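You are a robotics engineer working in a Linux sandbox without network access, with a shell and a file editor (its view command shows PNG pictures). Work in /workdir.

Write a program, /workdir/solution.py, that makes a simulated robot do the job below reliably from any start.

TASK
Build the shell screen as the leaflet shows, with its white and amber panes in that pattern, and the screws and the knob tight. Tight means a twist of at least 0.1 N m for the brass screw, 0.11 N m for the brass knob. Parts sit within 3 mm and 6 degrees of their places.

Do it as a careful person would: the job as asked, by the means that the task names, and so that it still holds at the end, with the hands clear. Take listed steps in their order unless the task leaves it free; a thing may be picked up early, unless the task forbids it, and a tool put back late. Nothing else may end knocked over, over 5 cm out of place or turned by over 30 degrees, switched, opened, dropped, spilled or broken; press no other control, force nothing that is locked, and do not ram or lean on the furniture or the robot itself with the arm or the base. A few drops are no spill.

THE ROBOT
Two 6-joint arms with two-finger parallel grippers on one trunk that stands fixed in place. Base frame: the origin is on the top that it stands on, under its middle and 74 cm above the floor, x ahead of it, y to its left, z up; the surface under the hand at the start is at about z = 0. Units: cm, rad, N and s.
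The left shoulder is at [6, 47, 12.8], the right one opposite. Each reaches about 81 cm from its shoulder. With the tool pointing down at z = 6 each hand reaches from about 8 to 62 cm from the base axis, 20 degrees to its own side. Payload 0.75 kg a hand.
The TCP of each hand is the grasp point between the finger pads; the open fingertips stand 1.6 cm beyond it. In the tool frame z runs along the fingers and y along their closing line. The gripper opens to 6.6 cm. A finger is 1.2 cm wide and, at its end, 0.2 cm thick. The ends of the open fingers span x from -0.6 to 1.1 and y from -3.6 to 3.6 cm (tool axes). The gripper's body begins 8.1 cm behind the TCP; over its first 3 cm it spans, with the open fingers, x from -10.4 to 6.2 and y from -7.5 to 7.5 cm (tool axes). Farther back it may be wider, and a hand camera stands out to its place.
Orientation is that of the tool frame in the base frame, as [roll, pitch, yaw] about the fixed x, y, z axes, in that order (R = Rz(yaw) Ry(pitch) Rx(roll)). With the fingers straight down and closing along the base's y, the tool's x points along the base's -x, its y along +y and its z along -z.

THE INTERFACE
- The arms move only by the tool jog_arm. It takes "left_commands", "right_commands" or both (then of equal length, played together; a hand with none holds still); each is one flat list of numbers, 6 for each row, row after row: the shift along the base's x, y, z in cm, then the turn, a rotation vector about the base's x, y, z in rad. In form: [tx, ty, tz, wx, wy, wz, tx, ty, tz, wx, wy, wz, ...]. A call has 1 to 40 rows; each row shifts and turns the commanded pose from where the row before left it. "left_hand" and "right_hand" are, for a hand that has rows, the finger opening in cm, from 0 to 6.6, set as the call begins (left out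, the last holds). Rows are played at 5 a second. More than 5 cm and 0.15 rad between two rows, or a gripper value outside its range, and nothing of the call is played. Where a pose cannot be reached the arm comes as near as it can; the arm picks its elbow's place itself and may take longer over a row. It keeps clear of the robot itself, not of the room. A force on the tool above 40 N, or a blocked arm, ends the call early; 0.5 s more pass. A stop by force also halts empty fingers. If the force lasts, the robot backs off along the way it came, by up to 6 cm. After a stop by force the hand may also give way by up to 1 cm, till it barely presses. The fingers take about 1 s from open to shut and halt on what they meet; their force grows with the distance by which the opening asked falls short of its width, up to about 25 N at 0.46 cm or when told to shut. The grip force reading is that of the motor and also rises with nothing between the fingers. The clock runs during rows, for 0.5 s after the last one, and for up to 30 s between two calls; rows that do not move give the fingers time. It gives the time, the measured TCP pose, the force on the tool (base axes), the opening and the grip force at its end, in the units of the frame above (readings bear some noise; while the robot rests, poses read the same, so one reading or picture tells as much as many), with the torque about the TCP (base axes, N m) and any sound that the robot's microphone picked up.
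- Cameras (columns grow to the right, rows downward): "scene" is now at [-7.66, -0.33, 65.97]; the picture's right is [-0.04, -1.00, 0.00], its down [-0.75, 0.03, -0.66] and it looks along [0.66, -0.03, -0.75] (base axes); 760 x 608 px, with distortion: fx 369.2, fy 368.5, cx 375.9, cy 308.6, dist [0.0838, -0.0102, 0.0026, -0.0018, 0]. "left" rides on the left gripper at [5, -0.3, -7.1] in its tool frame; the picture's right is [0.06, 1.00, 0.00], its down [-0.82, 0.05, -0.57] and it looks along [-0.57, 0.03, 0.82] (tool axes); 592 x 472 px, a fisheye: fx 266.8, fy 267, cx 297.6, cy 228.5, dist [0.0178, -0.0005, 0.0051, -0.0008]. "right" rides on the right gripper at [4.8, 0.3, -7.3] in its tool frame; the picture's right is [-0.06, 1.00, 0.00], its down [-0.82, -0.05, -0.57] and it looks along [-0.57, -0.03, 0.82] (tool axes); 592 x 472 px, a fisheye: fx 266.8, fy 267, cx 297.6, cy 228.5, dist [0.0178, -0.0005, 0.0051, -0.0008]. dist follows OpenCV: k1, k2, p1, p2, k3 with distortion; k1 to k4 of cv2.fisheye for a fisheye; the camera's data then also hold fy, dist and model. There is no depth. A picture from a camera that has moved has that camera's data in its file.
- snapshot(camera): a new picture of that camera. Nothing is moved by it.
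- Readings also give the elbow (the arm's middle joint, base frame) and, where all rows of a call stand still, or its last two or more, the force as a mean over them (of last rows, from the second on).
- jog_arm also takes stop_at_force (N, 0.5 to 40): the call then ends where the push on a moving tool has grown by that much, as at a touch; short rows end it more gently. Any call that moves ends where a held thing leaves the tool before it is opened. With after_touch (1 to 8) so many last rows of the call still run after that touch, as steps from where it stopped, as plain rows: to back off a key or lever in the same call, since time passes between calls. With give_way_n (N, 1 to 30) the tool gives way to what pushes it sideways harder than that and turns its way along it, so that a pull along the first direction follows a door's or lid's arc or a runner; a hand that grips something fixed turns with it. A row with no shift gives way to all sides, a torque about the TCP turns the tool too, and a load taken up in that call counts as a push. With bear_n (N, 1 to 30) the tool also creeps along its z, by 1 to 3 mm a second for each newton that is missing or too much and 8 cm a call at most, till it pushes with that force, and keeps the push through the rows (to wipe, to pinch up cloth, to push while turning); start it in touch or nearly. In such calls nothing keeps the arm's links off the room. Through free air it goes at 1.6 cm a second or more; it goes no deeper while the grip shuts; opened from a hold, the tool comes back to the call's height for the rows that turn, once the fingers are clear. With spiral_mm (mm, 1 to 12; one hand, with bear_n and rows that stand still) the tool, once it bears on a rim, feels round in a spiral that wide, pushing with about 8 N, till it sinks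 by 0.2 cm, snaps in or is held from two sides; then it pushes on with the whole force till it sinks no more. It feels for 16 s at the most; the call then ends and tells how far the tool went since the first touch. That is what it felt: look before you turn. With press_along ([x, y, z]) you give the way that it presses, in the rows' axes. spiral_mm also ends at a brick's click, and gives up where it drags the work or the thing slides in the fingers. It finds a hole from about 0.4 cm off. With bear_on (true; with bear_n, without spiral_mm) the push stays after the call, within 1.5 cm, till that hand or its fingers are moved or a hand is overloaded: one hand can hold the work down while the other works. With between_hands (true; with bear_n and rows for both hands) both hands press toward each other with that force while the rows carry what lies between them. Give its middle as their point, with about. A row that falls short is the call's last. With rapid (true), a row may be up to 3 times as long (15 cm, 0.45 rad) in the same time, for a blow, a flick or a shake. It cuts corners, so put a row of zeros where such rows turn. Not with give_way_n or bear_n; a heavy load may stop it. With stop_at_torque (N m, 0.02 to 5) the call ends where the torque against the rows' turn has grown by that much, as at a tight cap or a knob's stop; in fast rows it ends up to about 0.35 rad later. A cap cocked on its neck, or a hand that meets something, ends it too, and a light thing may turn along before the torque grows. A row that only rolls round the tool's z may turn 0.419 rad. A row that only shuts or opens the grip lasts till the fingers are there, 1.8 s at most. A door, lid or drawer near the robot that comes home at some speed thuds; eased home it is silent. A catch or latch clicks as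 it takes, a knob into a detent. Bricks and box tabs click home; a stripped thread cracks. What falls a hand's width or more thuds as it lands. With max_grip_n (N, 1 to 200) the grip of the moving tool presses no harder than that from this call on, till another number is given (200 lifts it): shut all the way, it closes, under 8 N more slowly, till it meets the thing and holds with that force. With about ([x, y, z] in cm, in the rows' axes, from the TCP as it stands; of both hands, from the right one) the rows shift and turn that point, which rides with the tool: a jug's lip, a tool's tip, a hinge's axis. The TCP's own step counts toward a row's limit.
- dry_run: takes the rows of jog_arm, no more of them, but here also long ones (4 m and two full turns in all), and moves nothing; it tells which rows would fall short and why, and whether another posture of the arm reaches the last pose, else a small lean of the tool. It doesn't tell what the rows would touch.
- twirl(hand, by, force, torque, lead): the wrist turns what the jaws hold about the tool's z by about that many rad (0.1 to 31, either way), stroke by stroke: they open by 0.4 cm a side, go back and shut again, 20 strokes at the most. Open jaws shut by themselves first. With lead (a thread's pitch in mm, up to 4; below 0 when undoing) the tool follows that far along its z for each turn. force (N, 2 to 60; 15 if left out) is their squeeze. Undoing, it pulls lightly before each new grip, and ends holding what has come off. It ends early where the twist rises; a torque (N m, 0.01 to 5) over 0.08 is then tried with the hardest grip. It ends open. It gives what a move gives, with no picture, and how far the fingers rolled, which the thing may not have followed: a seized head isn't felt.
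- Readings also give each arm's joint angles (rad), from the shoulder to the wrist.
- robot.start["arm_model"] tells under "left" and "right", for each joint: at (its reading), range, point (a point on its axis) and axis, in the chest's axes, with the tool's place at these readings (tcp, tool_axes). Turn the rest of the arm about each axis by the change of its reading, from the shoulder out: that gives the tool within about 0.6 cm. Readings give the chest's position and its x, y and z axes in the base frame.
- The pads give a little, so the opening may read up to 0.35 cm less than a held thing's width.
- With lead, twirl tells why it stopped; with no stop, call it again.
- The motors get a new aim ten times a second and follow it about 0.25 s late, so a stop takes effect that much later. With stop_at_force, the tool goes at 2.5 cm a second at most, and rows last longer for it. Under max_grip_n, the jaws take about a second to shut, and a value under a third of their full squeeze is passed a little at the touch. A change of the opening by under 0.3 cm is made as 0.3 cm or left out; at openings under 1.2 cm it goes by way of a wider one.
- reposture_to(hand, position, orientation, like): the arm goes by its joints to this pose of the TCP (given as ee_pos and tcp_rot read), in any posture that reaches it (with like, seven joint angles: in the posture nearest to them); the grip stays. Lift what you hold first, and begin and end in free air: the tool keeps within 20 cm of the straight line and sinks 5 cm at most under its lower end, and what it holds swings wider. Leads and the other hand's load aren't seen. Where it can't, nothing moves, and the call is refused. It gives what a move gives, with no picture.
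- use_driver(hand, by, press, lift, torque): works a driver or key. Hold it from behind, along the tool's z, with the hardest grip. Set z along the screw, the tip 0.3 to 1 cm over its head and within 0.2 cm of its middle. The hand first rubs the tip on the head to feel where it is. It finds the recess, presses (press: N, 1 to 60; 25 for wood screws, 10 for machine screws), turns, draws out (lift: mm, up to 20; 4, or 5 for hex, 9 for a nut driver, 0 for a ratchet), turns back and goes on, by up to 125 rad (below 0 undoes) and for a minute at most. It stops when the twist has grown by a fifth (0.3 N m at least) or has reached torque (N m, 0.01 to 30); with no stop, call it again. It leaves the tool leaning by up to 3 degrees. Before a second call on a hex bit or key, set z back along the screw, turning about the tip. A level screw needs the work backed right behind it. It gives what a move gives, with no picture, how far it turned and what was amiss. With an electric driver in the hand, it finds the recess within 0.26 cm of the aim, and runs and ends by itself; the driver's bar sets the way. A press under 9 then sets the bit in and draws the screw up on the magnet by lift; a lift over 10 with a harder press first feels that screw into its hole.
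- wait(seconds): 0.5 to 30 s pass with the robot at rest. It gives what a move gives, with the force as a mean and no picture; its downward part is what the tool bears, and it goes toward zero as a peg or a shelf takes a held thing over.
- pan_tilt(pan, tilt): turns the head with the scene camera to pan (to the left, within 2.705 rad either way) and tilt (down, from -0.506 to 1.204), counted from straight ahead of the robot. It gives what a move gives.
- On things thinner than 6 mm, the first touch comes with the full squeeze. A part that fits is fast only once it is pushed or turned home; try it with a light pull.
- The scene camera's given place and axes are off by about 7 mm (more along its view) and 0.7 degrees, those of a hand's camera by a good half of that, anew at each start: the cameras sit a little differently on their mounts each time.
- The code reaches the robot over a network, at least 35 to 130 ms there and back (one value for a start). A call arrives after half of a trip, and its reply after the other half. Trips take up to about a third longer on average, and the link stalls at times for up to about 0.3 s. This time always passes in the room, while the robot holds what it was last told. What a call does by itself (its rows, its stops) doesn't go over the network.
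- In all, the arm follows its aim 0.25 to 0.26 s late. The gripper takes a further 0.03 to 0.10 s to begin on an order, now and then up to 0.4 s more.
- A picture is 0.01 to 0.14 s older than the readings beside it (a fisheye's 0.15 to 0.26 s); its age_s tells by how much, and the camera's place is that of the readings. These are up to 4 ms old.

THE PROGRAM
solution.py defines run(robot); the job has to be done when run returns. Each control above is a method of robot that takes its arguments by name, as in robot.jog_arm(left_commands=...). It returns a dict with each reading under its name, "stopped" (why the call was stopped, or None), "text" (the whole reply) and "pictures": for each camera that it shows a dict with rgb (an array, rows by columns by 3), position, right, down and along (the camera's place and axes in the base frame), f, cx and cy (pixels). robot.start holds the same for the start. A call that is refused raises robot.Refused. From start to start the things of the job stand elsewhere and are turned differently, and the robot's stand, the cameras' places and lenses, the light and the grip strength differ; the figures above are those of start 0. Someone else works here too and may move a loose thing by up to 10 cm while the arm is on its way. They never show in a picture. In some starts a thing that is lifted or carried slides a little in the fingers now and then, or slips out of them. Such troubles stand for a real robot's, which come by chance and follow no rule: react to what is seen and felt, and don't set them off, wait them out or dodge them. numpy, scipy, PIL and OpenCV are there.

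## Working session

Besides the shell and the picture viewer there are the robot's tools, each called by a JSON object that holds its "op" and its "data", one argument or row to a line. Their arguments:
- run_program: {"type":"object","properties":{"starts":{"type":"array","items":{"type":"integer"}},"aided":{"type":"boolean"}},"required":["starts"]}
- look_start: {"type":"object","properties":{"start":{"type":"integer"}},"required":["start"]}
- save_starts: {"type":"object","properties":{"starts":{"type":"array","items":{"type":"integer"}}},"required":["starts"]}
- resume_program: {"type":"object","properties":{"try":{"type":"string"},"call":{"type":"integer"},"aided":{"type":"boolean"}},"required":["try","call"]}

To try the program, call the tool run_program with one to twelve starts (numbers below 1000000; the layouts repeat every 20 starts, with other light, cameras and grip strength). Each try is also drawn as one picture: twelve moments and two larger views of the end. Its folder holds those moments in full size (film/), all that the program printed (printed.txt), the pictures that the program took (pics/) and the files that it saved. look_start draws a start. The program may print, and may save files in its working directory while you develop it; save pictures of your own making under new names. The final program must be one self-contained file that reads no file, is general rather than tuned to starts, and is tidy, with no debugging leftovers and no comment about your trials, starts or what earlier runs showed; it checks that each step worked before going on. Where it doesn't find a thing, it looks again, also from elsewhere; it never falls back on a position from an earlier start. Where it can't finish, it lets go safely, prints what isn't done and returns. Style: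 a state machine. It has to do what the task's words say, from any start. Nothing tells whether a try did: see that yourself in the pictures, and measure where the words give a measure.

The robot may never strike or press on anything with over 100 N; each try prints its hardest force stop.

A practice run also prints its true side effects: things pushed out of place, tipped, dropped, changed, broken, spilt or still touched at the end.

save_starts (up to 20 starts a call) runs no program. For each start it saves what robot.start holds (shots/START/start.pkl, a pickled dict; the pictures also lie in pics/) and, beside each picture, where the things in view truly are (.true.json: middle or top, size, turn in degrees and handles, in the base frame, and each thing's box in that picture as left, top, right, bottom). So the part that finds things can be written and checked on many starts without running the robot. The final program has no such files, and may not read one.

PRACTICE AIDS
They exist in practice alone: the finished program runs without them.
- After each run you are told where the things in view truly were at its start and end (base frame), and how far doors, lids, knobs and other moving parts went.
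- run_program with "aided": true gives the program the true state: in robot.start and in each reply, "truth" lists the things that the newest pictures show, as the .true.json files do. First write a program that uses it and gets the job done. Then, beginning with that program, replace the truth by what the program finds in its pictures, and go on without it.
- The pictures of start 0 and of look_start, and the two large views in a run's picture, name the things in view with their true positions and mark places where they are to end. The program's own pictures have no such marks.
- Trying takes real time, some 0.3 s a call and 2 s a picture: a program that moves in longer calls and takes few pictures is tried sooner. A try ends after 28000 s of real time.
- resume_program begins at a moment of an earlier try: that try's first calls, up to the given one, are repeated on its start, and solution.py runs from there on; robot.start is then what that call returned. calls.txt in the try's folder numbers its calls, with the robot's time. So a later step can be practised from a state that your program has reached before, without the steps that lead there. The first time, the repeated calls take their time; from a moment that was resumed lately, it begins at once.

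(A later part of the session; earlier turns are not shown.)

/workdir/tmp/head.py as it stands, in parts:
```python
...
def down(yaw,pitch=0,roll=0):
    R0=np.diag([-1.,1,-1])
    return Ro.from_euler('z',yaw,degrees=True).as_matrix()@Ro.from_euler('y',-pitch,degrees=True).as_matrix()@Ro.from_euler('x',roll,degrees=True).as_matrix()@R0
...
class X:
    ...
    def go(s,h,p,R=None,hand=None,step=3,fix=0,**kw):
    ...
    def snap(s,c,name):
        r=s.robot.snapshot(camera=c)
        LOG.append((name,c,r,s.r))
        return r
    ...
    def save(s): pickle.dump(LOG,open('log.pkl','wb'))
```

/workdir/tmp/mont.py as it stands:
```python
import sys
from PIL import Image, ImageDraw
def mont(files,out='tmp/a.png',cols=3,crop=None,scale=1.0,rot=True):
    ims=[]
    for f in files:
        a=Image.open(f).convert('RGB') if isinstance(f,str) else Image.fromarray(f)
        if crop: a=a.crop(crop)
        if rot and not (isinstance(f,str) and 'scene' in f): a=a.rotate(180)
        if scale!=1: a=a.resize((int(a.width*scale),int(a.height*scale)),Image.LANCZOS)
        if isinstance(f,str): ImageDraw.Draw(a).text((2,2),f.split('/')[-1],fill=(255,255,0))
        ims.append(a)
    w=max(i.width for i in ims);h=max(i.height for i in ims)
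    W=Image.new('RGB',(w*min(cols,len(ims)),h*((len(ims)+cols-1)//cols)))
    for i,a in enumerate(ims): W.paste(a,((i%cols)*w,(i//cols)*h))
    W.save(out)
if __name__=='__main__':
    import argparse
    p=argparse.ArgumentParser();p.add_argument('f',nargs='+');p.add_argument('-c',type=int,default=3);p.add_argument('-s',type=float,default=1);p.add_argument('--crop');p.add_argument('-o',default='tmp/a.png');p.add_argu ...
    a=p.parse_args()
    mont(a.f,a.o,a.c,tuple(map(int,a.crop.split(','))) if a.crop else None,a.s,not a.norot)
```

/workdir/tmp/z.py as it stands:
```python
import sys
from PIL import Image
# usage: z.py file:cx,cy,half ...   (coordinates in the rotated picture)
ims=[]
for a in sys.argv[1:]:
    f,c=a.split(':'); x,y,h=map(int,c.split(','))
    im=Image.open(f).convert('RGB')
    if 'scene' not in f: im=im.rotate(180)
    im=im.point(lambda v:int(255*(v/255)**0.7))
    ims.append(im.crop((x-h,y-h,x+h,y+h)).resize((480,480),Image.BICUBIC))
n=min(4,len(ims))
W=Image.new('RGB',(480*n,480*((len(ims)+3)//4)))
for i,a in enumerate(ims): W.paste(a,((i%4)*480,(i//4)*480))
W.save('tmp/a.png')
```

{"op": "run_program", "data": {
  "starts": [0],
  "aided": true
}}

```text
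start 0: the program ran to its end; ended at 53 s after 39 calls; force stops 0; side effects: screen post0 is still touched; picture: runs/003_start0/film.png
truly, at the start (base frame, cm): screen frame middle [34.3, 2.7, 8.4], turned -4.0 degrees; white pane middle [24.2, 33.4, 3.4], turned -100.0 degrees; amber pane middle [36.1, 31.3, 3.4], turned -100.0 degrees; white pane middle [28.2, 32.7, 3.4], turned -100.0 degrees; amber pane middle [40.0, 30.6, 3.4], turned -100.0 degrees; white pane middle [32.1, 32.0, 3.4], turned -100.0 degrees; amber pane middle [43.9, 29.9, 3.4], turned -100.0 degrees; grooved post middle [26.2, 21.9, 8.3], turned -100.0 degrees; grooved post middle [38.0, 19.8, 8.3], turned -100.0 degrees; cross bar middle [35.1, -28.7, 1.2], turned -94.0 degrees; cross bar middle [30.3, -28.1, 1.2], turned -103.0 degrees; cross bar middle [25.6, -27.4, 1.2], turned -96.0 degrees; top rail middle [34.0, -21.7, 1.9], turned -8.0 degrees; brass screw middle [41.7, -35.8, 1.4], turned -98.0 degrees; brass screw middle [41.3, -39.3, 1.4], turned -98.0 degrees; brass knob middle [42.0, -29.6, 1.8], turned -98.0 degrees
truly, at the end (base frame, cm): screen frame middle [34.3, 2.7, 8.4], turned -4.0 degrees; white pane middle [24.2, 33.4, 3.4], turned -100.0 degrees; amber pane middle [36.1, 31.3, 3.4], turned -100.0 degrees; white pane middle [28.2, 32.7, 3.4], turned -100.0 degrees; amber pane middle [40.0, 30.6, 3.4], turned -100.0 degrees; white pane middle [32.1, 32.0, 3.4], turned -100.0 degrees; amber pane middle [43.9, 29.9, 3.4], turned -100.0 degrees; grooved post middle [27.9, 16.8, 31.3], turned -10.0 degrees; grooved post middle [38.0, 19.8, 8.3], turned -100.0 degrees; cross bar middle [35.1, -28.7, 1.2], turned -94.0 degrees; cross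 bar middle [30.3, -28.1, 1.2], turned -103.0 degrees; cross bar middle [25.6, -27.4, 1.2], turned -96.0 degrees; top rail middle [34.0, -21.7, 1.9], turned -8.0 degrees; brass screw middle [41.7, -35.8, 1.4], turned -98.0 degrees; brass screw middle [41.3, -39.3, 1.4], turned -98.0 degrees; brass knob middle [42.0, -29.6, 1.8], turned -98.0 degrees
left cmd [16. 14. 22.] err [ 0.01 -0.06 -0.25] [ 0.7 -0.1 -0.2] None [3.4, -9.1, 3.7] 6.59 0.0
left cmd [16. 14. 22.] err [-0.01 -0.03 -0.26] [ 0.7 -0.1 -0.2] None [3.2, -8.8, 2.1] 6.59 0.0
left cmd [16. 14. 22.] err [-0.04 -0.02 -0.26] [ 0.8 -0.4  0.2] None [2.1, -4.6, 0.6] 3.99 0.1
left cmd [16. 14. 22.] err [-0.03 -0.04 -0.27] [ 0.6 -0.4  0.2] None [2.5, -9.0, 3.0] 2.5 0.1
left cmd [16. 14. 22.] err [-0.05 -0.01 -0.27] [ 0.6 -0.4  0.2] None [3.1, -6.6, 1.1] 1.6 0.0
left cmd [16. 14. 22.] err [-0.05  0.   -0.24] [ 0.6 -0.4  0.2] None [0.3, -2.6, -1.4] 0.8 0.0
left cmd [16. 14. 22.] err [-0.04  0.01 -0.18] [ 0.6 -0.4  0.2] None [0.2, -2.9, 0.0] 0.0 20.0
left cmd [32. 14. 30.] err [-0.08 -0.27  0.23] [-0.2 -0.2  0.1] None [-8.8, 11.7, -9.8] 6.59 0.1
right cmd [ 32. -14.  30.] err [ 0.28  0.29 -0.69] [-0.8  1.9  0.2] None [6.7, 10.1, 6.1] 6.59 0.1
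right cmd [32.   -4.33 35.95] err [-0.2   0.03  0.2 ] [-0.4  1.3  0.8] None [-7.3, -7.3, -5.5] 6.59 0.1
left cmd [32. 14. 30.] err [ 0.02 -0.29  0.24] [-0.4 -0.2  0.1] None [-2.6, 3.8, -2.8] 0.0 19.7
left cmd [32. 14. 30.] err [-0.09 -0.02  0.33] [-0.1  1.5  0.2] None [-5.4, 7.0, -6.0] 1.6 0.0
left cmd [26.2 21.9 22. ] err [ 0.23 -0.16 -0.03] [1.  2.5 0.3] None [5.1, -7.5, 4.1] 3.99 0.1
left cmd [26.2 21.9 15. ] err [-0.08  0.2   0.8 ] [-0.2  1.4  0.1] None [2.9, -2.8, 4.8] 3.99 0.0
left cmd [26.2 21.9 15. ] err [-0.09  0.19  0.67] [-0.3  1.4  0.1] None [2.2, -1.9, 7.9] 1.53 24.6
left cmd [26.2 21.9 22. ] err [-0.03  0.15 -0.44] [ 1.1  2.5 -0.1] None [-0.6, 1.1, -7.9] 1.53 25.0
left cmd [26.2 21.9 38. ] err [0.1  0.11 0.41] [-0.1  1.3  0.2] None [-6.6, 9.6, -13.5] 1.53 25.0
left cmd [28.  8. 38.] err [-0.94  9.5   0.16] [-0.2  1.4 -6.8] None [-8.3, 10.9, -15.3] 1.53 25.0
right cmd [28.    3.68 24.49] err [-0.17 -0.26  0.79] [0.3 0.7 0.5] None [0.9, 0.8, 4.6] 6.59 0.0
left cmd [28.  8. 38.] err [-0.88  9.12  0.09] [-0.7  0.8 -6.8] None [6.6, -7.3, 11.1] 1.53 24.6
left cmd [28.  8. 38.] err [-0.89  9.04  0.08] [-0.1 -0.1 -6.7] None [1.0, -2.0, 1.7] 1.53 24.5
left cmd [28.  8. 42.] err [-1.01  9.22 -3.45] [-0.4 -0.3 19.5] None [-5.8, 10.4, -14.6] 1.53 25.0
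```

```bash
cd /workdir; python3 -c "
import pickle,sys
sys.path.insert(0,'tmp')
from mont import mont
L=pickle.load(open('runs/003_start0/log.pkl','rb'))
for n,c,r,s in L:
    if n in('tenon_b','tenon_d'): print(n,s['text'])
g=lambda ns:[r['pictures'][c]['rgb'] for n,c,r,s in L if n in ns]
print([l[0] for l in L])
mont(g(['open2.5','open0','grip_side','grip_side_shut','grip_front','post_at','post_grip','post_lift','tenon_b']))
"
```

```text
tenon_b time_s: 49.9
left_ee_pos: [27.12, 17.12, 38.09]
left_tcp_rot: [-3.124, 0.0, 2.238]
left_ft_force: [6.6, -7.3, 11.1]
left_mean force: [2.6, -3.09, 4.79]
left_torque: [0.18, 0.2, -0.07]
left_gripper_width: 1.53
left_grip_force: 24.6
left_joint angles: [0.946, 0.206, 0.0, 0.759, 0.021, 2.178, 0.054]
left_elbow: [13.02, 37.3, 41.0]
right_ee_pos: [27.83, 3.43, 25.19]
right_tcp_rot: [3.117, 0.963, -1.58]
right_ft_force: [0.5, 1.2, 4.2]
right_mean force: [1.17, 0.03, 4.24]
right_torque: [-0.21, 0.1, 0.22]
right_gripper_width: 6.59
right_grip_force: 0.1
right_joint angles: [0.993, 0.171, 0.0, 1.559, 0.791, 0.707, -1.011]
right_elbow: [12.02, -37.82, 41.31]
left joints allow a turn about the tool's z of: [2.967, -2.967]
chest position: [0.0, -0.01, 12.78]
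chest axes: [[1.0, 0.0, 0.0], [0.0, 1.0, 0.0], [0.0, 0.0, 1.0]]
head pan, tilt: [-0.038, 0.85]
tenon_d time_s: 53.2
left_ee_pos: [26.99, 17.22, 38.55]
left_tcp_rot: [-3.136, 0.007, 2.958]
left_ft_force: [-5.8, 10.4, -14.6]
left_torque: [-0.27, -0.09, 0.0]
left_gripper_width: 1.53
left_grip_force: 25.0
left_joint angles: [0.958, 0.204, 0.0, 0.74, -0.002, 2.189, 0.773]
left_elbow: [12.9, 37.18, 40.99]
left hand out of reach, approached as far as the arm can: row 1 (row 1: joint 5 at its end (1 is at the shoulder); short by 0.6 cm and 0.052 rad)
right_ee_pos: [27.79, 3.41, 25.08]
right_tcp_rot: [3.115, 0.962, -1.581]
right_ft_force: [0.2, -0.8, 3.8]
right_torque: [-0.11, 0.05, 0.17]
right_gripper_width: 6.59
right_grip_force: 0.0
right_joint angles: [0.995, 0.173, 0.0, 1.56, 0.791, 0.705, -1.011]
right_elbow: [12.02, -37.82, 41.31]
left joints allow a turn about the tool's z of: [3.665, -2.269]
chest position: [0.0, -0.01, 12.78]
chest axes: [[1.0, 0.0, 0.0], [0.0, 1.0, 0.0], [0.0, 0.0, 1.0]]
head pan, tilt: [-0.038, 0.85]
['open6.6', 'open4', 'open2.5', 'open1.6', 'open0.8', 'open0', 'grip_side', 'grip_side_shut', 'grip_front', 'post_pre', 'post_at', 'post_grip', 'post_lift', 'tenon_a', 'tenon_b', 'tenon_c', 'tenon_d']
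```

View /workdir/tmp/a.png

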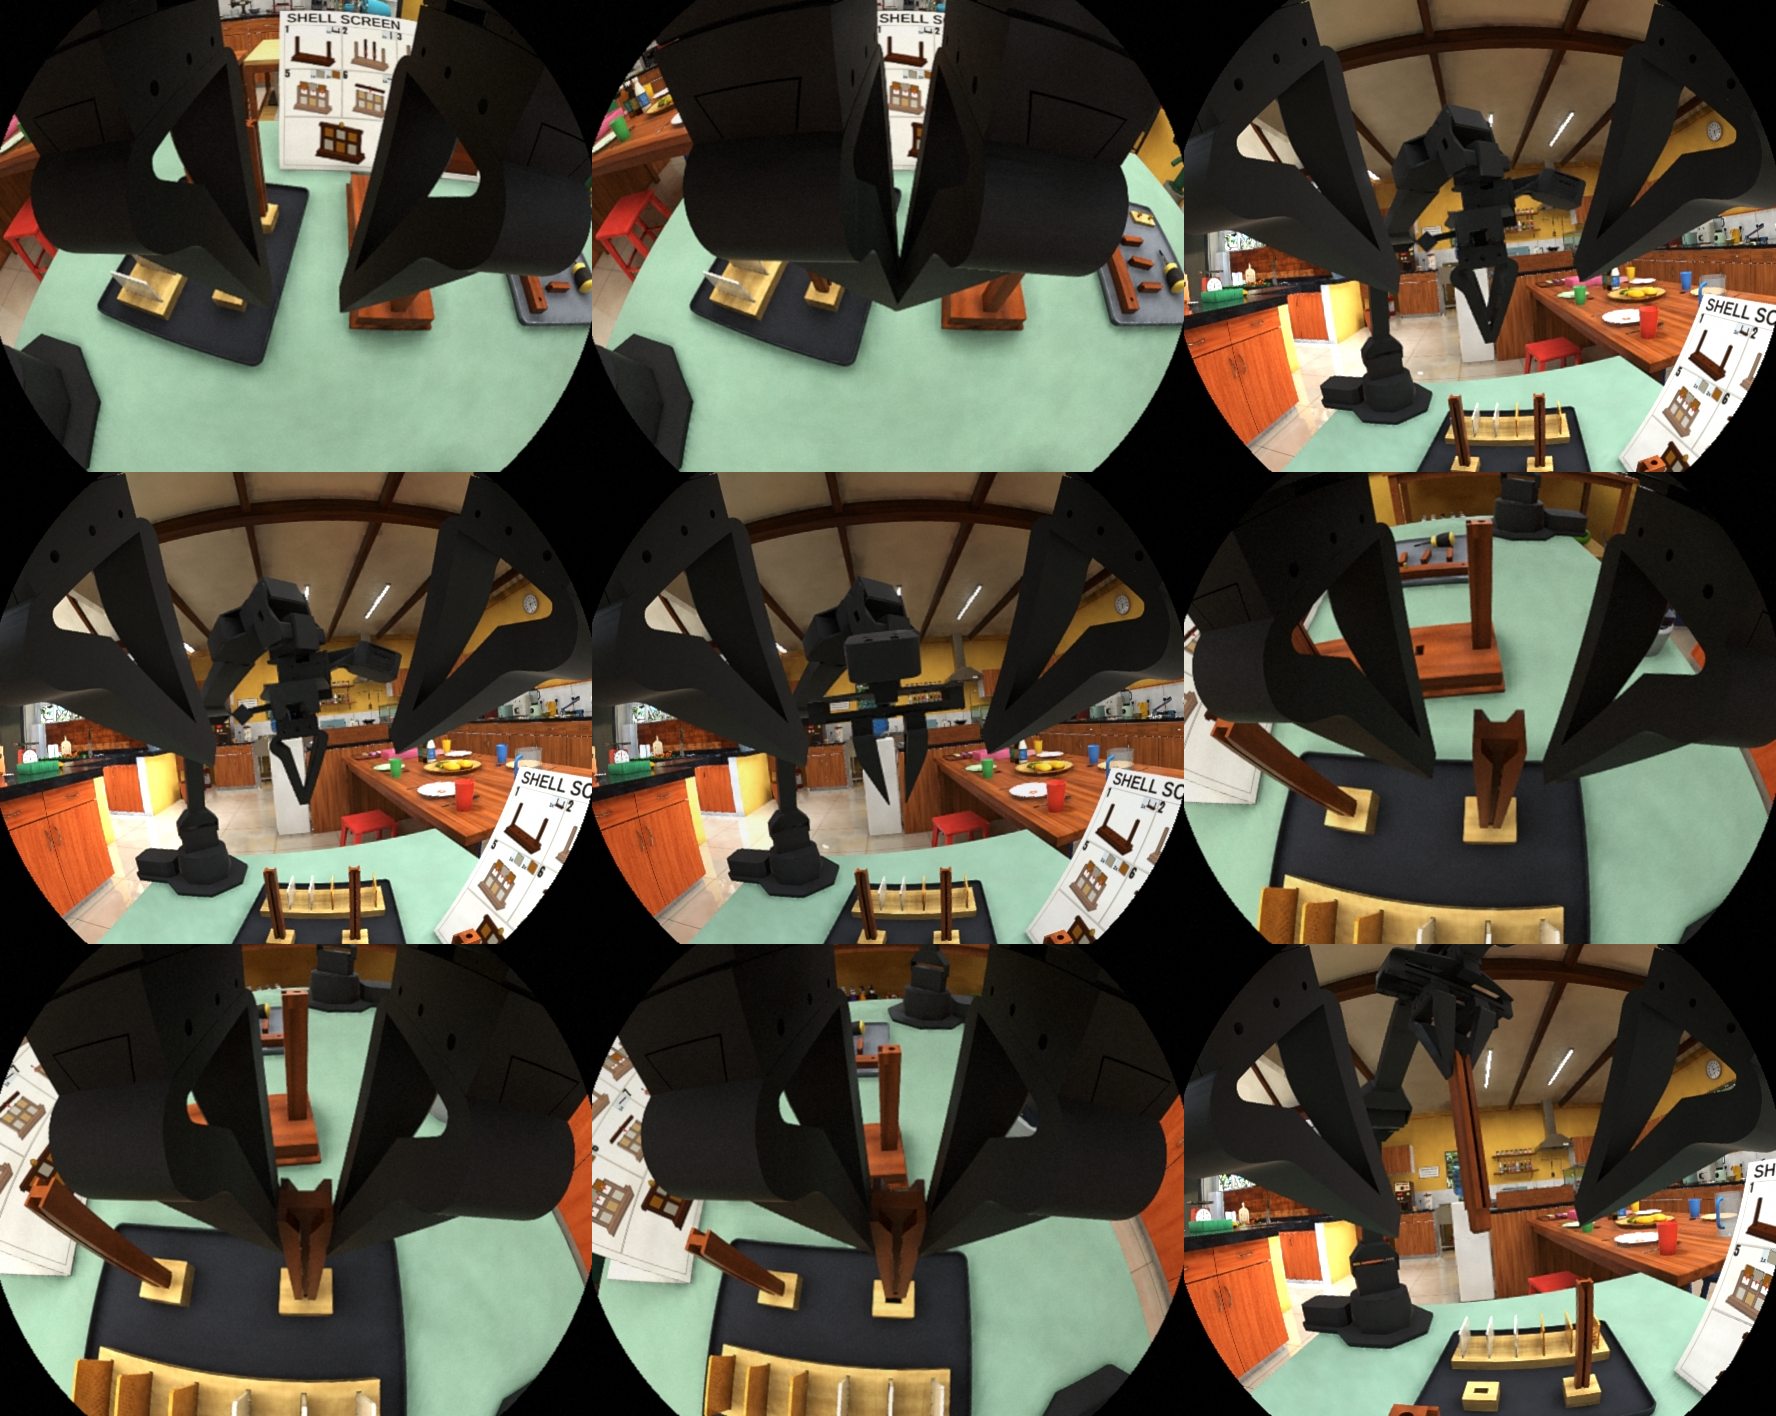

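```bash
cd /workdir; ls runs/003_start0/pics/*.png | tr '\n' ' '; P=runs/003_start0/pics; python3 -c "
import pickle,sys
from PIL import Image
L=pickle.load(open('runs/003_start0/log.pkl','rb'))
for n,c,r,s in L:
    Image.fromarray(r['pictures'][c]['rgb']).save(f'tmp/{n}.png')
"; python3 tmp/z.py tmp/tenon_a.png:295,270,30 tmp/tenon_b.png:295,270,30 tmp/tenon_c.png:295,270,30 tmp/tenon_d.png:295,265,30 tmp/grip_side.png:300,220,125 tmp/grip_front.png:300,220,125 tmp/post_lift.png:302,300,70 tmp/open0.png:302,290,50
```

```text
runs/003_start0/pics/000_left.png runs/003_start0/pics/000_right.png runs/003_start0/pics/000_scene.png runs/003_start0/pics/003_left.png runs/003_start0/pics/006_left.png runs/003_start0/pics/008_left.png runs/003_start0/pics/010_left.png runs/003_start0/pics/013_left.png runs/003_start0/pics/015_left.png runs/003_start0/pics/020_right.png runs/003_start0/pics/023_right.png runs/003_start0/pics/025_right.png runs/003_start0/pics/028_left.png runs/003_start0/pics/030_left.png runs/003_start0/pics/033_left.png runs/003_start0/pics/035_left.png runs/003_start0/pics/040_right.png runs/003_start0/pics/042_right.png runs/003_start0/pics/045_right.png runs/003_start0/pics/047_right.png 
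```

View /workdir/tmp/a.png

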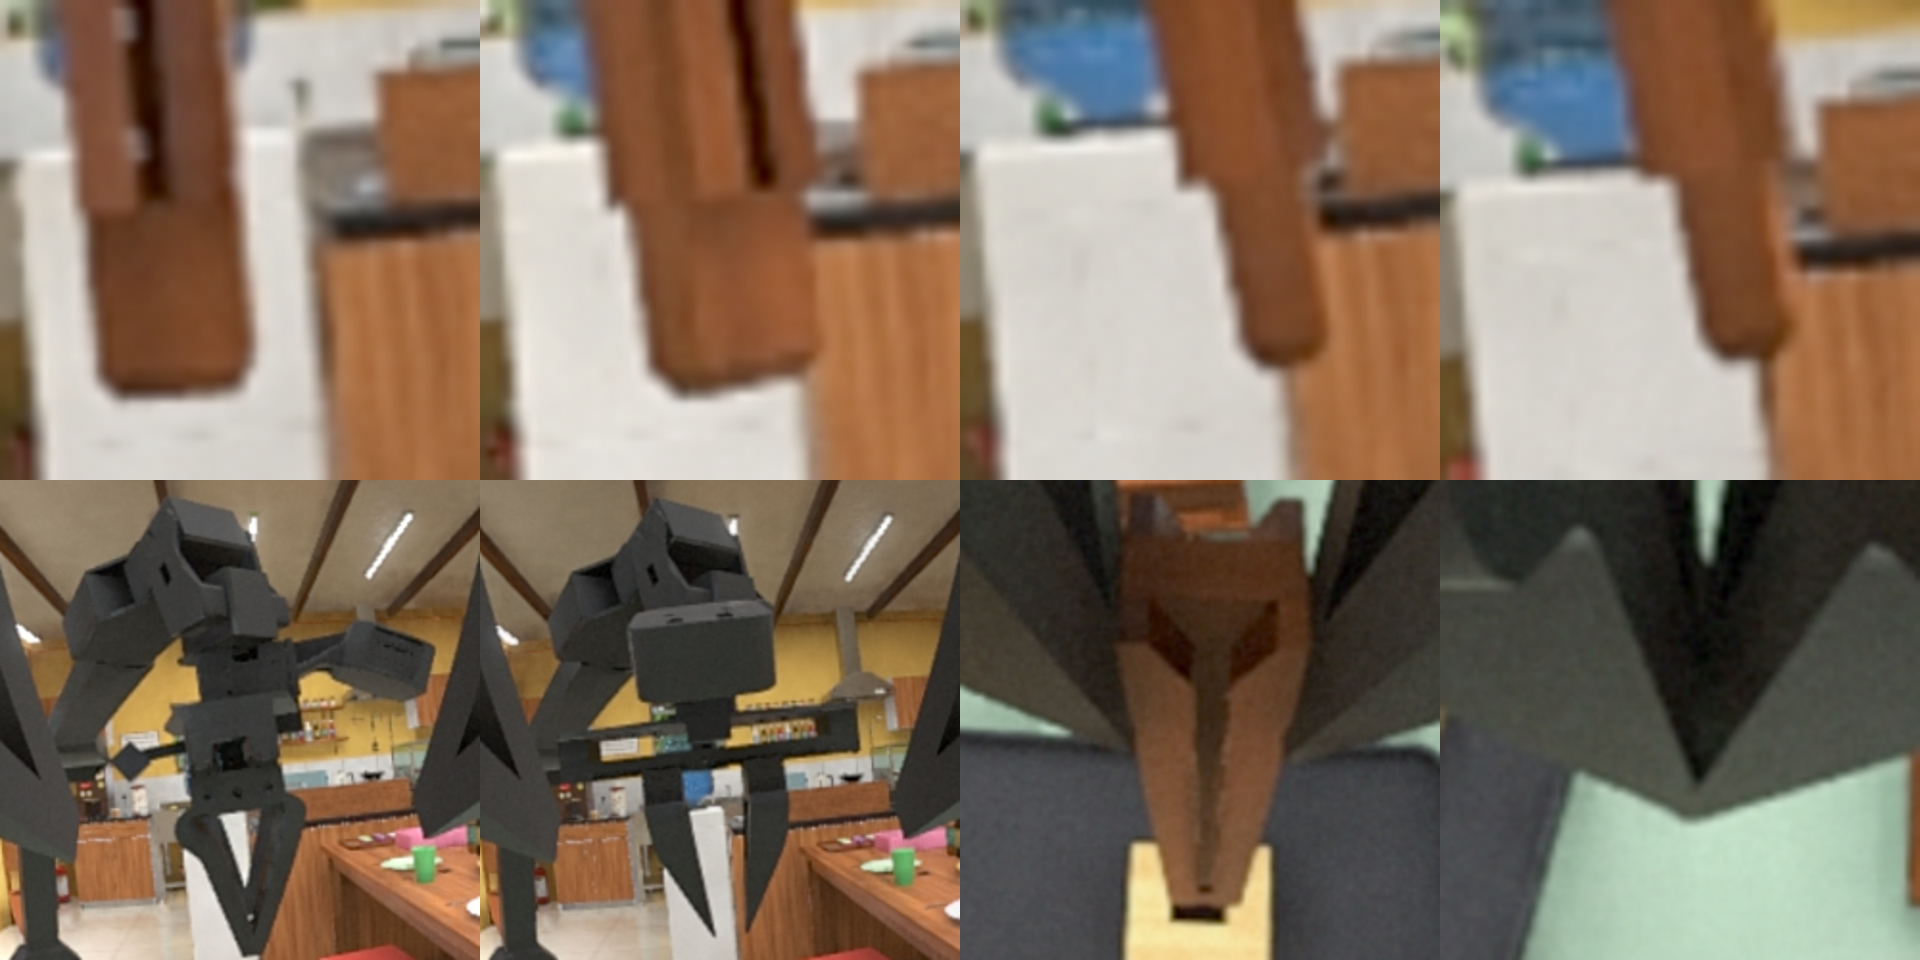

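```bash
cd /workdir
cat > tmp/vis0.py <<'EOF'
import numpy as np, cv2, pickle, itertools
from scipy.spatial.transform import Rotation as Ro
from scipy.optimize import least_squares
def T(p=(0,0,0),R=None):
    M=np.eye(4); M[:3,3]=p
    if R is not None: M[:3,:3]=R
    return M
def rz(d): return Ro.from_euler('z',d,degrees=True).as_matrix()
def inv(M): return T(-M[:3,:3].T@M[:3,3],M[:3,:3].T)
def ap(M,X): return X@M[:3,:3].T+M[:3,3]
def ex(d): return T(d[:3],Ro.from_rotvec(d[3:]).as_matrix())
def lg(M): return np.r_[M[:3,3],Ro.from_matrix(M[:3,:3]).as_rotvec()]
def campose(p):
    R=np.c_[p['right'],p['down'],p['along']]; u,_,v=np.linalg.svd(R); return T(p['position'],u@v)
def proj(p,X):
    k=p['dist']
    if p['model']=='fisheye':
        r=np.hypot(X[...,0],X[...,1])+1e-12; t=np.arctan2(r,X[...,2]); t2=t*t
        s=t*(1+t2*(k[0]+t2*(k[1]+t2*(k[2]+t2*k[3]))))/r
        x,y=X[...,0]*s,X[...,1]*s
    else:
        a,b=X[...,0]/X[...,2],X[...,1]/X[...,2]; r2=a*a+b*b
        s=1+r2*(k[0]+r2*(k[1]+r2*k[4]))
        x=a*s+2*k[2]*a*b+k[3]*(r2+2*a*a); y=b*s+k[2]*(r2+2*b*b)+2*k[3]*a*b
    return np.stack([p['cx']+p['f']*x,p['cy']+p['fy']*y],-1)
def rays(p,uv):
    uv=np.asarray(uv,float)
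    x=(uv[...,0]-p['cx'])/p['f']; y=(uv[...,1]-p['cy'])/p['fy']; k=p['dist']
    if p['model']=='fisheye':
        d=np.hypot(x,y)+1e-12; t=d.copy()
        for _ in range(8):
            t2=t*t; t=d/(1+t2*(k[0]+t2*(k[1]+t2*(k[2]+t2*k[3]))))
        return np.stack([np.sin(t)*x/d,np.sin(t)*y/d,np.cos(t)],-1)
    a,b=x.copy(),y.copy()
    for _ in range(12):
        r2=a*a+b*b; s=1+r2*(k[0]+r2*(k[1]+r2*k[4]))
        a,b=(x-2*k[2]*a*b-k[3]*(r2+2*a*a))/s,(y-k[2]*(r2+2*b*b)-2*k[3]*a*b)/s
    v=np.stack([a,b,np.ones_like(a)],-1); return v/np.linalg.norm(v,axis=-1,keepdims=True)
def plane_view(pic,Tcam,origin,ax,ay,w,h,ppc):
    """orthographic resampling of a plane; Tcam = camera pose in the plane's coordinates"""
    a=(np.arange(int(w*ppc))+.5)/ppc-w/2; b=-((np.arange(int(h*ppc))+.5)/ppc-h/2)
    X=np.array(origin)+a[None,:,None]*np.array(ax)+b[:,None,None]*np.array(ay)
    uv=proj(pic,ap(inv(Tcam),X)).astype(np.float32)
    return cv2.remap(pic['rgb'],uv[...,0],uv[...,1],cv2.INTER_CUBIC)
EOF
cat tmp/head.py > solution.py; cat >> solution.py <<'EOF'
def run(robot):
    x=X(robot)
    x.go('left',[25,35,25],down(0))
    F=np.array([34.3,2.7,0]); u=np.array([np.cos(np.radians(-4)),np.sin(np.radians(-4)),0]); v=np.array([-u[1],u[0],0]); Z=np.array([0,0,1.])
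    def at(p,yaw,pitch,name,h='right'):
        x.go(h,p,down(yaw,pitch)); x.snap(h,name)
    at(F-12*u+25*Z,-4,0,'f_along')
    at(F-8*u+20*Z,-4,-20,'f_along2')
    at(F-4*v+22*Z,86,-15,'f_top')
    at(F-12*v+22*Z,86,15,'f_side_hi')
    at(F-16*v+14*Z,86,45,'f_side')
    at(F-8*v+6*Z-6*u,86,40,'f_low')
    at(F-16*v+14*Z-10*u,40,35,'f_diag')
    at(F-5*v+19*Z-11*u,86,-10,'e_top')
    at(F-4*v+21*Z-2*u,150,5,'e_in')
    at(F-4*v+22*Z,86,0,'x')
    at(F-1*v+7*Z,86,-15,'f_mort')
    x.go('right',F-1*v+22*Z,down(86))
    at([30,-24,18],82,-20,'r_top')
    at([30,-30,9],82,0,'r_side')
    at([20,-20,4],-8,35,'r_end')
    at([30,-28,12],-8,-25,'b_top')
    at([28,-28,4.5],-13,0,'b_near')
    at([41,-34,6],-8,-25,'s_top')
    x.go('right',[25,-35,25],down(0))
    at([32,30,22],-100,-20,'l_top','left')
    at([26,28,22],-45,0,'l_diag','left')
    at([24.5,22.5,18.5],-10,-20,'p_top','left')
    at([26.6,24.5,18],-100,15,'p_mouth','left')
    x.go('left',[22,34,18],down(-10))
    at([20,34,9],-10,20,'pane_face','left')
    at([28.3,33.5,10],-100,-10,'pane_edge','left')
    x.go('left',[25,35,25],down(0))
    x.snap('scene','scene')
    x.save()
EOF
```

```text
(no output)
```

{"op": "run_program", "data": {
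  "starts": [0],
  "aided": true
}}

```text
start 0: the program ran to its end; ended at 57 s after 52 calls; force stops 0; side effects: none; picture: runs/004_start0/film.png
truly, at the start (base frame, cm): screen frame middle [34.3, 2.7, 8.4], turned -4.0 degrees; white pane middle [24.2, 33.4, 3.4], turned -100.0 degrees; amber pane middle [36.1, 31.3, 3.4], turned -100.0 degrees; white pane middle [28.2, 32.7, 3.4], turned -100.0 degrees; amber pane middle [40.0, 30.6, 3.4], turned -100.0 degrees; white pane middle [32.1, 32.0, 3.4], turned -100.0 degrees; amber pane middle [43.9, 29.9, 3.4], turned -100.0 degrees; grooved post middle [26.2, 21.9, 8.3], turned -100.0 degrees; grooved post middle [38.0, 19.8, 8.3], turned -100.0 degrees; cross bar middle [35.1, -28.7, 1.2], turned -94.0 degrees; cross bar middle [30.3, -28.1, 1.2], turned -103.0 degrees; cross bar middle [25.6, -27.4, 1.2], turned -96.0 degrees; top rail middle [34.0, -21.7, 1.9], turned -8.0 degrees; brass screw middle [41.7, -35.8, 1.4], turned -98.0 degrees; brass screw middle [41.3, -39.3, 1.4], turned -98.0 degrees; brass knob middle [42.0, -29.6, 1.8], turned -98.0 degrees
truly, at the end (base frame, cm): screen frame middle [34.3, 2.7, 8.4], turned -4.0 degrees; white pane middle [24.2, 33.4, 3.4], turned -100.0 degrees; amber pane middle [36.1, 31.3, 3.4], turned -100.0 degrees; white pane middle [28.2, 32.7, 3.4], turned -100.0 degrees; amber pane middle [40.0, 30.6, 3.4], turned -100.0 degrees; white pane middle [32.1, 32.0, 3.4], turned -100.0 degrees; amber pane middle [43.9, 29.9, 3.4], turned -100.0 degrees; grooved post middle [26.2, 21.9, 8.3], turned -100.0 degrees; grooved post middle [38.0, 19.8, 8.3], turned -100.0 degrees; cross bar middle [35.1, -28.7, 1.2], turned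 -94.0 degrees; cross bar middle [30.3, -28.1, 1.2], turned -103.0 degrees; cross bar middle [25.6, -27.4, 1.2], turned -96.0 degrees; top rail middle [34.0, -21.7, 1.9], turned -8.0 degrees; brass screw middle [41.7, -35.8, 1.4], turned -98.0 degrees; brass screw middle [41.3, -39.3, 1.4], turned -98.0 degrees; brass knob middle [42.0, -29.6, 1.8], turned -98.0 degrees
 -1.5] 6.59 0.1
right cmd [33.46 -9.27 22.  ] err [-7.02  1.78 -2.34] [  0.6  44.  -74.5] None [7.9, 10.1, 1.8] 6.59 0.0
right cmd [ 33.18 -13.26  14.  ] err [-6.97  1.63 -0.68] [  5.4  74.7 -41.8] None [0.7, 1.2, 4.7] 6.59 0.1
right cmd [27.76 -4.86  6.  ] err [-7.33  1.29 -1.13] [  4.3  71.3 -48.8] None [-3.8, -7.8, 3.3] 6.59 0.0
right cmd [ 23.21 -12.56  14.  ] err [-5.61  3.72 -3.98] [ 45.1  47.5 -42.4] None [3.6, 7.8, -5.0] 6.59 0.0
right cmd [22.98 -1.52 19.  ] err [-5.7  -7.48 -9.19] [  51.3   28.6 -107. ] None [2.2, 2.3, -5.6] 6.59 0.0
right cmd [32.03 -1.15 21.  ] err [-14.64  -7.89 -11.2 ] [  16.8   73.2 -155.2] None [1.0, 1.2, -2.9] 6.59 0.0
right cmd [34.02 -1.29 22.  ] err [-16.55  -7.81 -12.22] [  44.7   37.9 -102.4] None [2.6, 0.4, -5.6] 6.59 0.1
right cmd [34.23  1.7   7.  ] err [-16.59  -9.28  -3.87] [  48.9   18.1 -108.9] None [-7.5, -23.7, 18.2] 6.59 0.0
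right cmd [34.23  1.7  22.  ] err [-16.45  -8.96  -5.88] [  49.    44.2 -100.6] None [0.9, 0.3, -2.0] 6.59 0.0
right cmd [ 30. -24.  18.] err [-16.35  -8.68  -4.06] [  48.8    5.  -110.4] None [4.6, 7.3, 3.6] 6.59 0.0
right cmd [ 30. -30.   9.] err [-16.36  -3.75   3.63] [  40.    27.4 -103.7] None [6.6, 2.4, 3.2] 6.59 0.0
right cmd [ 20. -20.   4.] err [ -6.88 -13.27   8.33] [52.6 21.5 -8.3] None [3.4, 2.9, 5.0] 6.59 0.0
right cmd [ 30. -28.  12.] err [-16.85  -5.33   0.32] [ 34.3 -32.5 -32.1] None [-1.2, -0.6, -1.4] 6.59 0.1
right cmd [ 28.  -28.    4.5] err [-14.82  -5.38   7.59] [ 42.2 -12.5 -17.9] None [3.8, 3.1, 5.3] 6.59 0.2
right cmd [ 41. -34.   6.] err [-27.57   0.59   6.24] [ 34.7 -33.7 -31.7] None [-2.3, -1.3, 0.3] 6.59 0.0
right cmd [ 25. -35.  25.] err [-12.39   1.34 -12.64] [ 43.1  -8.  -29.8] None [1.5, 2.9, -4.4] 6.59 0.1
left cmd [32. 30. 22.] err [-0.24  0.47  0.58] [-0.1  2.2  0.8] None [-7.0, 6.5, -4.5] 6.59 0.1
left cmd [26. 28. 22.] err [0.21 0.22 0.34] [-0.3  1.4 -0.1] None [7.7, -6.4, 4.7] 6.59 0.0
left cmd [24.5 22.5 18.5] err [-0.22  0.28  0.57] [-0.4 -0.3  0.1] None [-6.9, 8.0, -5.0] 6.59 0.0
left cmd [26.6 24.5 18. ] err [0.17 0.01 0.15] [ 0.9  2.2 -0.5] None [8.6, -6.9, 2.7] 6.59 0.1
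left cmd [22. 34. 18.] err [ 0.34 -0.06  0.63] [-1.   0.2 -0.3] None [6.9, -4.8, 2.7] 6.59 0.1
left cmd [20. 34.  9.] err [0.12 0.2  0.81] [-0.3  0.1 -0.1] None [4.2, -5.8, 2.1] 6.59 0.0
left cmd [28.3 33.5 10. ] err [-0.27  0.33  0.55] [-0.2  1.7  0.4] None [-6.6, 3.9, -3.4] 6.59 0.0
left cmd [25. 35. 25.] err [ 0.12  0.25 -0.1 ] [-0.2  0.8 -0.2] None [1.6, 0.7, -6.4] 6.59 0.1
```

```bash
cd /workdir; cat > tmp/kin0.py <<'EOF'
from vis0 import *
IDX=[0,1,3,4,5,6]
class Kin:
    def __init__(s,start,h):
        m=start['arm_model'][h]; c=np.array(start['chest position'])
        s.q0=np.array(m['at'])[IDX]; s.lim=np.array(m['range'])[IDX]
        s.P=np.array(m['point'])[IDX]+c; A=np.array(m['axis'])[IDX]; s.A=A/np.linalg.norm(A,axis=1)[:,None]
        u,_,v=np.linalg.svd(np.array(m['tool_axes']).T); s.T0=T(np.array(m['tcp'])+c,u@v)
    def fk(s,q,jac=False):
        M=np.eye(4); P=[];A=[]
        Rs=Ro.from_rotvec(s.A*(q-s.q0)[:,None]).as_matrix()
        for i in range(6):
            P.append(ap(M,s.P[i])); A.append(M[:3,:3]@s.A[i])
            M=M@T(s.P[i]-Rs[i]@s.P[i],Rs[i])
        M=M@s.T0
        if not jac: return M
        P=np.array(P);A=np.array(A)
        return M,np.c_[np.cross(A,M[:3,3]-P),A].T
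    def ik(s,G,q):
        q=np.array(q,float); W=np.array([1,1,1,20,20,20.])
        for _ in range(60):
            M,J=s.fk(q,True); e=np.r_[G[:3,3]-M[:3,3],Ro.from_matrix(G[:3,:3]@M[:3,:3].T).as_rotvec()]*W
            if np.abs(e).max()<1e-4: break
            J=J*W[:,None]; d=np.linalg.solve(J.T@J+0.05*np.eye(6),J.T@e); d*=min(1,0.3/np.abs(d).max())
            q=np.clip(q+d,s.lim[:,0],s.lim[:,1])
        return q,np.abs(e).max()
def rpose(r,h): return T(r[h+'_ee_pos'],Ro.from_euler('xyz',r[h+'_tcp_rot']).as_matrix())
def rq(r,h): return np.array(r[h+'_joint angles'])[IDX]
EOF
cd tmp; python3 -c "
from kin0 import *
np.set_printoptions(precision=2,suppress=True,linewidth=150)
st=pickle.load(open('../shots/0/start.pkl','rb'))
K={h:Kin(st,h) for h in('left','right')}
for n,c,r,s in pickle.load(open('../runs/004_start0/log.pkl','rb')):
    if c=='scene': continue
    M=K[c].fk(rq(s,c)); d=lg(inv(rpose(s,c))@M); print(n,rpose(s,c)[:3,3],d[:3],np.degrees(d[3:]),rq(s,c), ap(inv(rpose(s,c)),r['pictures'][c]['position']))
for s in range(8):
    st=pickle.load(open(f'../shots/{s}/start.pkl','rb'))
    print(s,st['chest position'],st['arm_model']['left']['point'][1],st['arm_model']['right']['point'][1],st['left_ee_pos'],st['right_ee_pos'],[ (np.array(lg(inv(rpose(st,c))@campose(st['pictures'][c]))),st['pictures'][c]['f']) for c in('left','right')], st['pictures']['scene']['position'],st['pictures']['scene']['f'])
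" ; head -8 ../runs/004_start0/printed.txt
```

```text
f_along [23.64  1.32 24.94] [-0.05 -0.01 -0.  ] [-0.1  -0.03  0.11] [ 1.22  0.8   0.23 -0.01  2.11  1.28] [ 4.69  0.2  -7.35]
f_along2 [26.85  0.65 20.88] [0.02 0.02 0.  ] [-0.04 -0.12 -0.05] [1.06 0.85 0.3  0.29 2.08 1.26] [ 4.74  0.25 -7.4 ]
f_top [27.    0.36 20.56] [-0.04 -0.02  0.01] [ 0.05  0.05 -0.02] [1.06 0.86 0.31 0.28 2.09 1.18] [ 4.72  0.21 -7.42]
f_side_hi [26.44 -7.49 19.66] [-0.01 -0.05  0.04] [ 0.09  0.06 -0.01] [0.87 0.14 1.6  0.56 1.24 0.65] [ 4.74  0.26 -7.44]
f_side [ 26.21 -11.63  13.32] [ 0.08 -0.01  0.06] [0.01 0.11 0.05] [ 0.65  0.06  2.21  1.39  0.96 -0.46] [ 4.78  0.35 -7.41]
f_low [20.43 -3.57  4.87] [ 0.05 -0.05  0.02] [-0.07  0.11  0.  ] [ 0.97  0.31  2.17  1.68  0.69 -0.6 ] [ 4.72  0.3  -7.43]
f_diag [17.6  -8.84 10.02] [ 0.02 -0.06 -0.01] [ 0.04 -0.03 -0.01] [ 1.27 -0.11  2.45  3.05  0.1  -1.34] [ 4.74  0.36 -7.44]
e_top [17.28 -9.    9.81] [-0.01 -0.04 -0.  ] [-0.02 -0.05 -0.07] [ 1.27 -0.11  2.45  2.89  0.08 -1.18] [ 4.73  0.31 -7.41]
e_in [17.39 -9.04  9.8 ] [ 0.01  0.02 -0.  ] [-0.05  0.08 -0.03] [ 1.26 -0.11  2.45  2.67  0.09 -0.97] [ 4.7   0.3  -7.43]
x [17.47 -9.1   9.78] [-0.01 -0.04  0.01] [ 0.02 -0.02 -0.04] [ 1.26 -0.11  2.45  2.64  0.08 -0.94] [ 4.69  0.34 -7.4 ]
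f_mort [17.64 -7.58  3.13] [ 0.02 -0.03  0.02] [-0.01 -0.02  0.09] [ 1.28  0.13  2.39  3.06  0.14 -1.37] [ 4.72  0.32 -7.4 ]
r_top [ 13.65 -32.68  13.94] [ 0.02 -0.04  0.02] [0.07 0.02 0.03] [ 0.7  -1.21  2.77  0.37  1.    1.07] [ 4.73  0.3  -7.41]
r_side [ 13.64 -33.75  12.63] [ 0.03  0.01 -0.02] [-0.06  0.01 -0.05] [ 0.25 -1.27  2.83  0.63  1.19  0.6 ] [ 4.7   0.32 -7.4 ]
r_end [ 13.12 -33.27  12.33] [-0.02  0.   -0.01] [-0.07 -0.02 -0.01] [ 0.78 -1.37  2.87  0.3   0.93  1.24] [ 4.73  0.29 -7.43]
b_top [ 13.15 -33.33  12.32] [-0.02 -0.03  0.01] [ 0.04  0.02 -0.02] [ 0.72 -1.37  2.87  0.35  0.95  1.18] [ 4.65  0.34 -7.42]
b_near [ 13.18 -33.38  12.09] [ 0.01 -0.06  0.03] [ 0.12 -0.03  0.07] [ 0.81 -1.38  2.88  0.27  0.92  1.28] [ 4.71  0.29 -7.38]
s_top [ 13.43 -33.41  12.24] [-0.01 -0.07  0.04] [0.05 0.01 0.02] [ 0.7  -1.38  2.88  0.35  0.94  1.15] [ 4.68  0.32 -7.41]
l_top [31.76 30.47 22.58] [-0.04  0.02  0.02] [-0.01 -0.    0.01] [ 0.74 -0.05  1.68 -0.27  1.73 -1.01] [ 5.07 -0.3  -7.17]
l_diag [26.21 28.22 22.34] [-0.02 -0.04  0.  ] [ 0.06 -0.04  0.06] [ 0.73 -0.26  1.87  0.02  1.55 -0.05] [ 5.02 -0.24 -7.19]
p_top [24.28 22.78 19.07] [-0.01  0.03  0.04] [-0.03 -0.02 -0.06] [ 0.79 -0.    1.74  0.2   1.68  0.61] [ 5.   -0.25 -7.17]
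p_mouth [26.77 24.51 18.15] [ 0.03  0.03 -0.02] [ 0.05  0.03 -0.03] [ 0.67 -0.22  1.99  0.25  1.3  -1.14] [ 5.05 -0.27 -7.18]
pane_face [20.12 34.2   9.81] [ 0.02 -0.01  0.  ] [ 0.08 -0.01 -0.03] [ 1.   -0.68  2.63 -0.3   0.96  0.97] [ 5.   -0.23 -7.18]
pane_edge [28.03 33.83 10.55] [ 0.03 -0.01  0.04] [-0.01 -0.05  0.  ] [ 0.64 -0.18  2.2  -0.14  1.22 -1.04] [ 5.07 -0.3  -7.17]
0 [0.0, -0.01, 12.78] [6.0, 47.0, 0.0] [6.0, -47.0, 0.0] [33.73, 10.97, 23.17] [32.51, -14.06, 23.24] [(array([ 4.97, -0.25, -7.15, -0.49, -0.46,  1.46]), 266.8), (array([ 4.71,  0.23, -7.41, -0.47, -0.5 ,  1.57]), 266.8)] [-7.66 -0.33 65.97] 369.2
1 [0.01, -0.0, 12.79] [6.0, 47.0, 0.0] [6.0, -47.0, 0.0] [33.5, 11.5, 23.23] [31.29, -16.57, 27.0] [(array([ 4.79, -0.32, -7.32, -0.49, -0.46,  1.46]), 266.8), (array([ 4.77,  0.34, -7.34, -0.47, -0.5 ,  1.57]), 266.8)] [-7.7  -0.74 65.94] 305.6
2 [-0.01, -0.0, 12.81] [6.0, 47.0, 0.0] [6.0, -47.0, 0.0] [31.23, 16.78, 23.33] [34.31, -8.84, 25.25] [(array([ 4.71, -0.25, -7.33, -0.49, -0.46,  1.46]), 266.8), (array([ 4.79,  0.19, -7.4 , -0.47, -0.5 ,  1.57]), 266.8)] [-7.87  0.66 65.69] 342.5
3 [0.01, 0.02, 12.79] [6.0, 47.0, 0.0] [6.0, -47.0, 0.0] [33.05, 12.77, 23.2] [29.04, -20.3, 28.76] [(array([ 4.76, -0.31, -7.28, -0.49, -0.46,  1.46]), 266.8), (array([ 4.86,  0.38, -7.36, -0.47, -0.5 ,  1.57]), 266.8)] [-7.89  0.72 65.68] 340.3
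4 [0.01, 0.01, 12.79] [6.0, 47.0, 0.0] [6.0, -47.0, 0.0] [34.16, 9.31, 23.17] [30.97, -17.18, 26.52] [(array([ 4.74, -0.27, -7.31, -0.49, -0.46,  1.46]), 266.8), (array([ 4.86,  0.29, -7.35, -0.47, -0.5 ,  1.58]), 266.8)] [-7.88 -0.04 65.65] 319.2
5 [0.01, -0.0, 12.81] [6.0, 47.0, 0.0] [6.0, -47.0, 0.0] [32.73, 13.63, 23.25] [30.98, -17.2, 23.28] [(array([ 4.74, -0.25, -7.32, -0.49, -0.46,  1.46]), 266.8), (array([ 4.77,  0.2 , -7.36, -0.47, -0.5 ,  1.57]), 266.8)] [-8.39 -0.07 65.02] 298.9
6 [-0.0, -0.0, 12.79] [6.0, 47.0, 0.0] [6.0, -47.0, 0.0] [34.51, 8.17, 23.07] [32.52, -14.08, 23.27] [(array([ 4.79, -0.33, -7.34, -0.49, -0.46,  1.46]), 266.8), (array([ 4.8 ,  0.36, -7.37, -0.47, -0.5 ,  1.57]), 266.8)] [-8.62  0.34 64.78] 310.2
7 [0.02, -0.01, 12.8] [6.0, 47.0, 0.0] [6.0, -47.0, 0.0] [33.66, 11.12, 26.71] [32.13, -14.94, 23.21] [(array([ 4.74, -0.3 , -7.34, -0.49, -0.46,  1.46]), 266.8), (array([ 4.84,  0.26, -7.37, -0.47, -0.5 ,  1.58]), 266.8)] [-8.31 -0.3  65.12] 347.5
left cmd [25. 35. 25.] err [ 0.   -0.05  0.44] [-0.2 -0.   0.2] None [6.0, -4.6, 4.2] 6.59 0.0
right cmd [22.33  3.54 25.  ] err [ 1.31 -2.22 -0.06] [-0.  -0.5  0.8] None [-0.6, -3.5, -0.7] 6.59 0.0
right cmd [26.32  3.26 20.  ] err [ 0.53 -2.61  0.88] [ 0.1 -4.1  0.1] None [0.0, 0.6, 2.9] 6.59 0.1
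right cmd [34.02 -1.29 22.  ] err [-7.02  1.65 -1.44] [ -0.3   1.1 -85.9] None [-5.0, -7.6, -1.5] 6.59 0.1
right cmd [33.46 -9.27 22.  ] err [-7.02  1.78 -2.34] [  0.6  44.  -74.5] None [7.9, 10.1, 1.8] 6.59 0.0
right cmd [ 33.18 -13.26  14.  ] err [-6.97  1.63 -0.68] [  5.4  74.7 -41.8] None [0.7, 1.2, 4.7] 6.59 0.1
right cmd [27.76 -4.86  6.  ] err [-7.33  1.29 -1.13] [  4.3  71.3 -48.8] None [-3.8, -7.8, 3.3] 6.59 0.0
right cmd [ 23.21 -12.56  14.  ] err [-5.61  3.72 -3.98] [ 45.1  47.5 -42.4] None [3.6, 7.8, -5.0] 6.59 0.0
```

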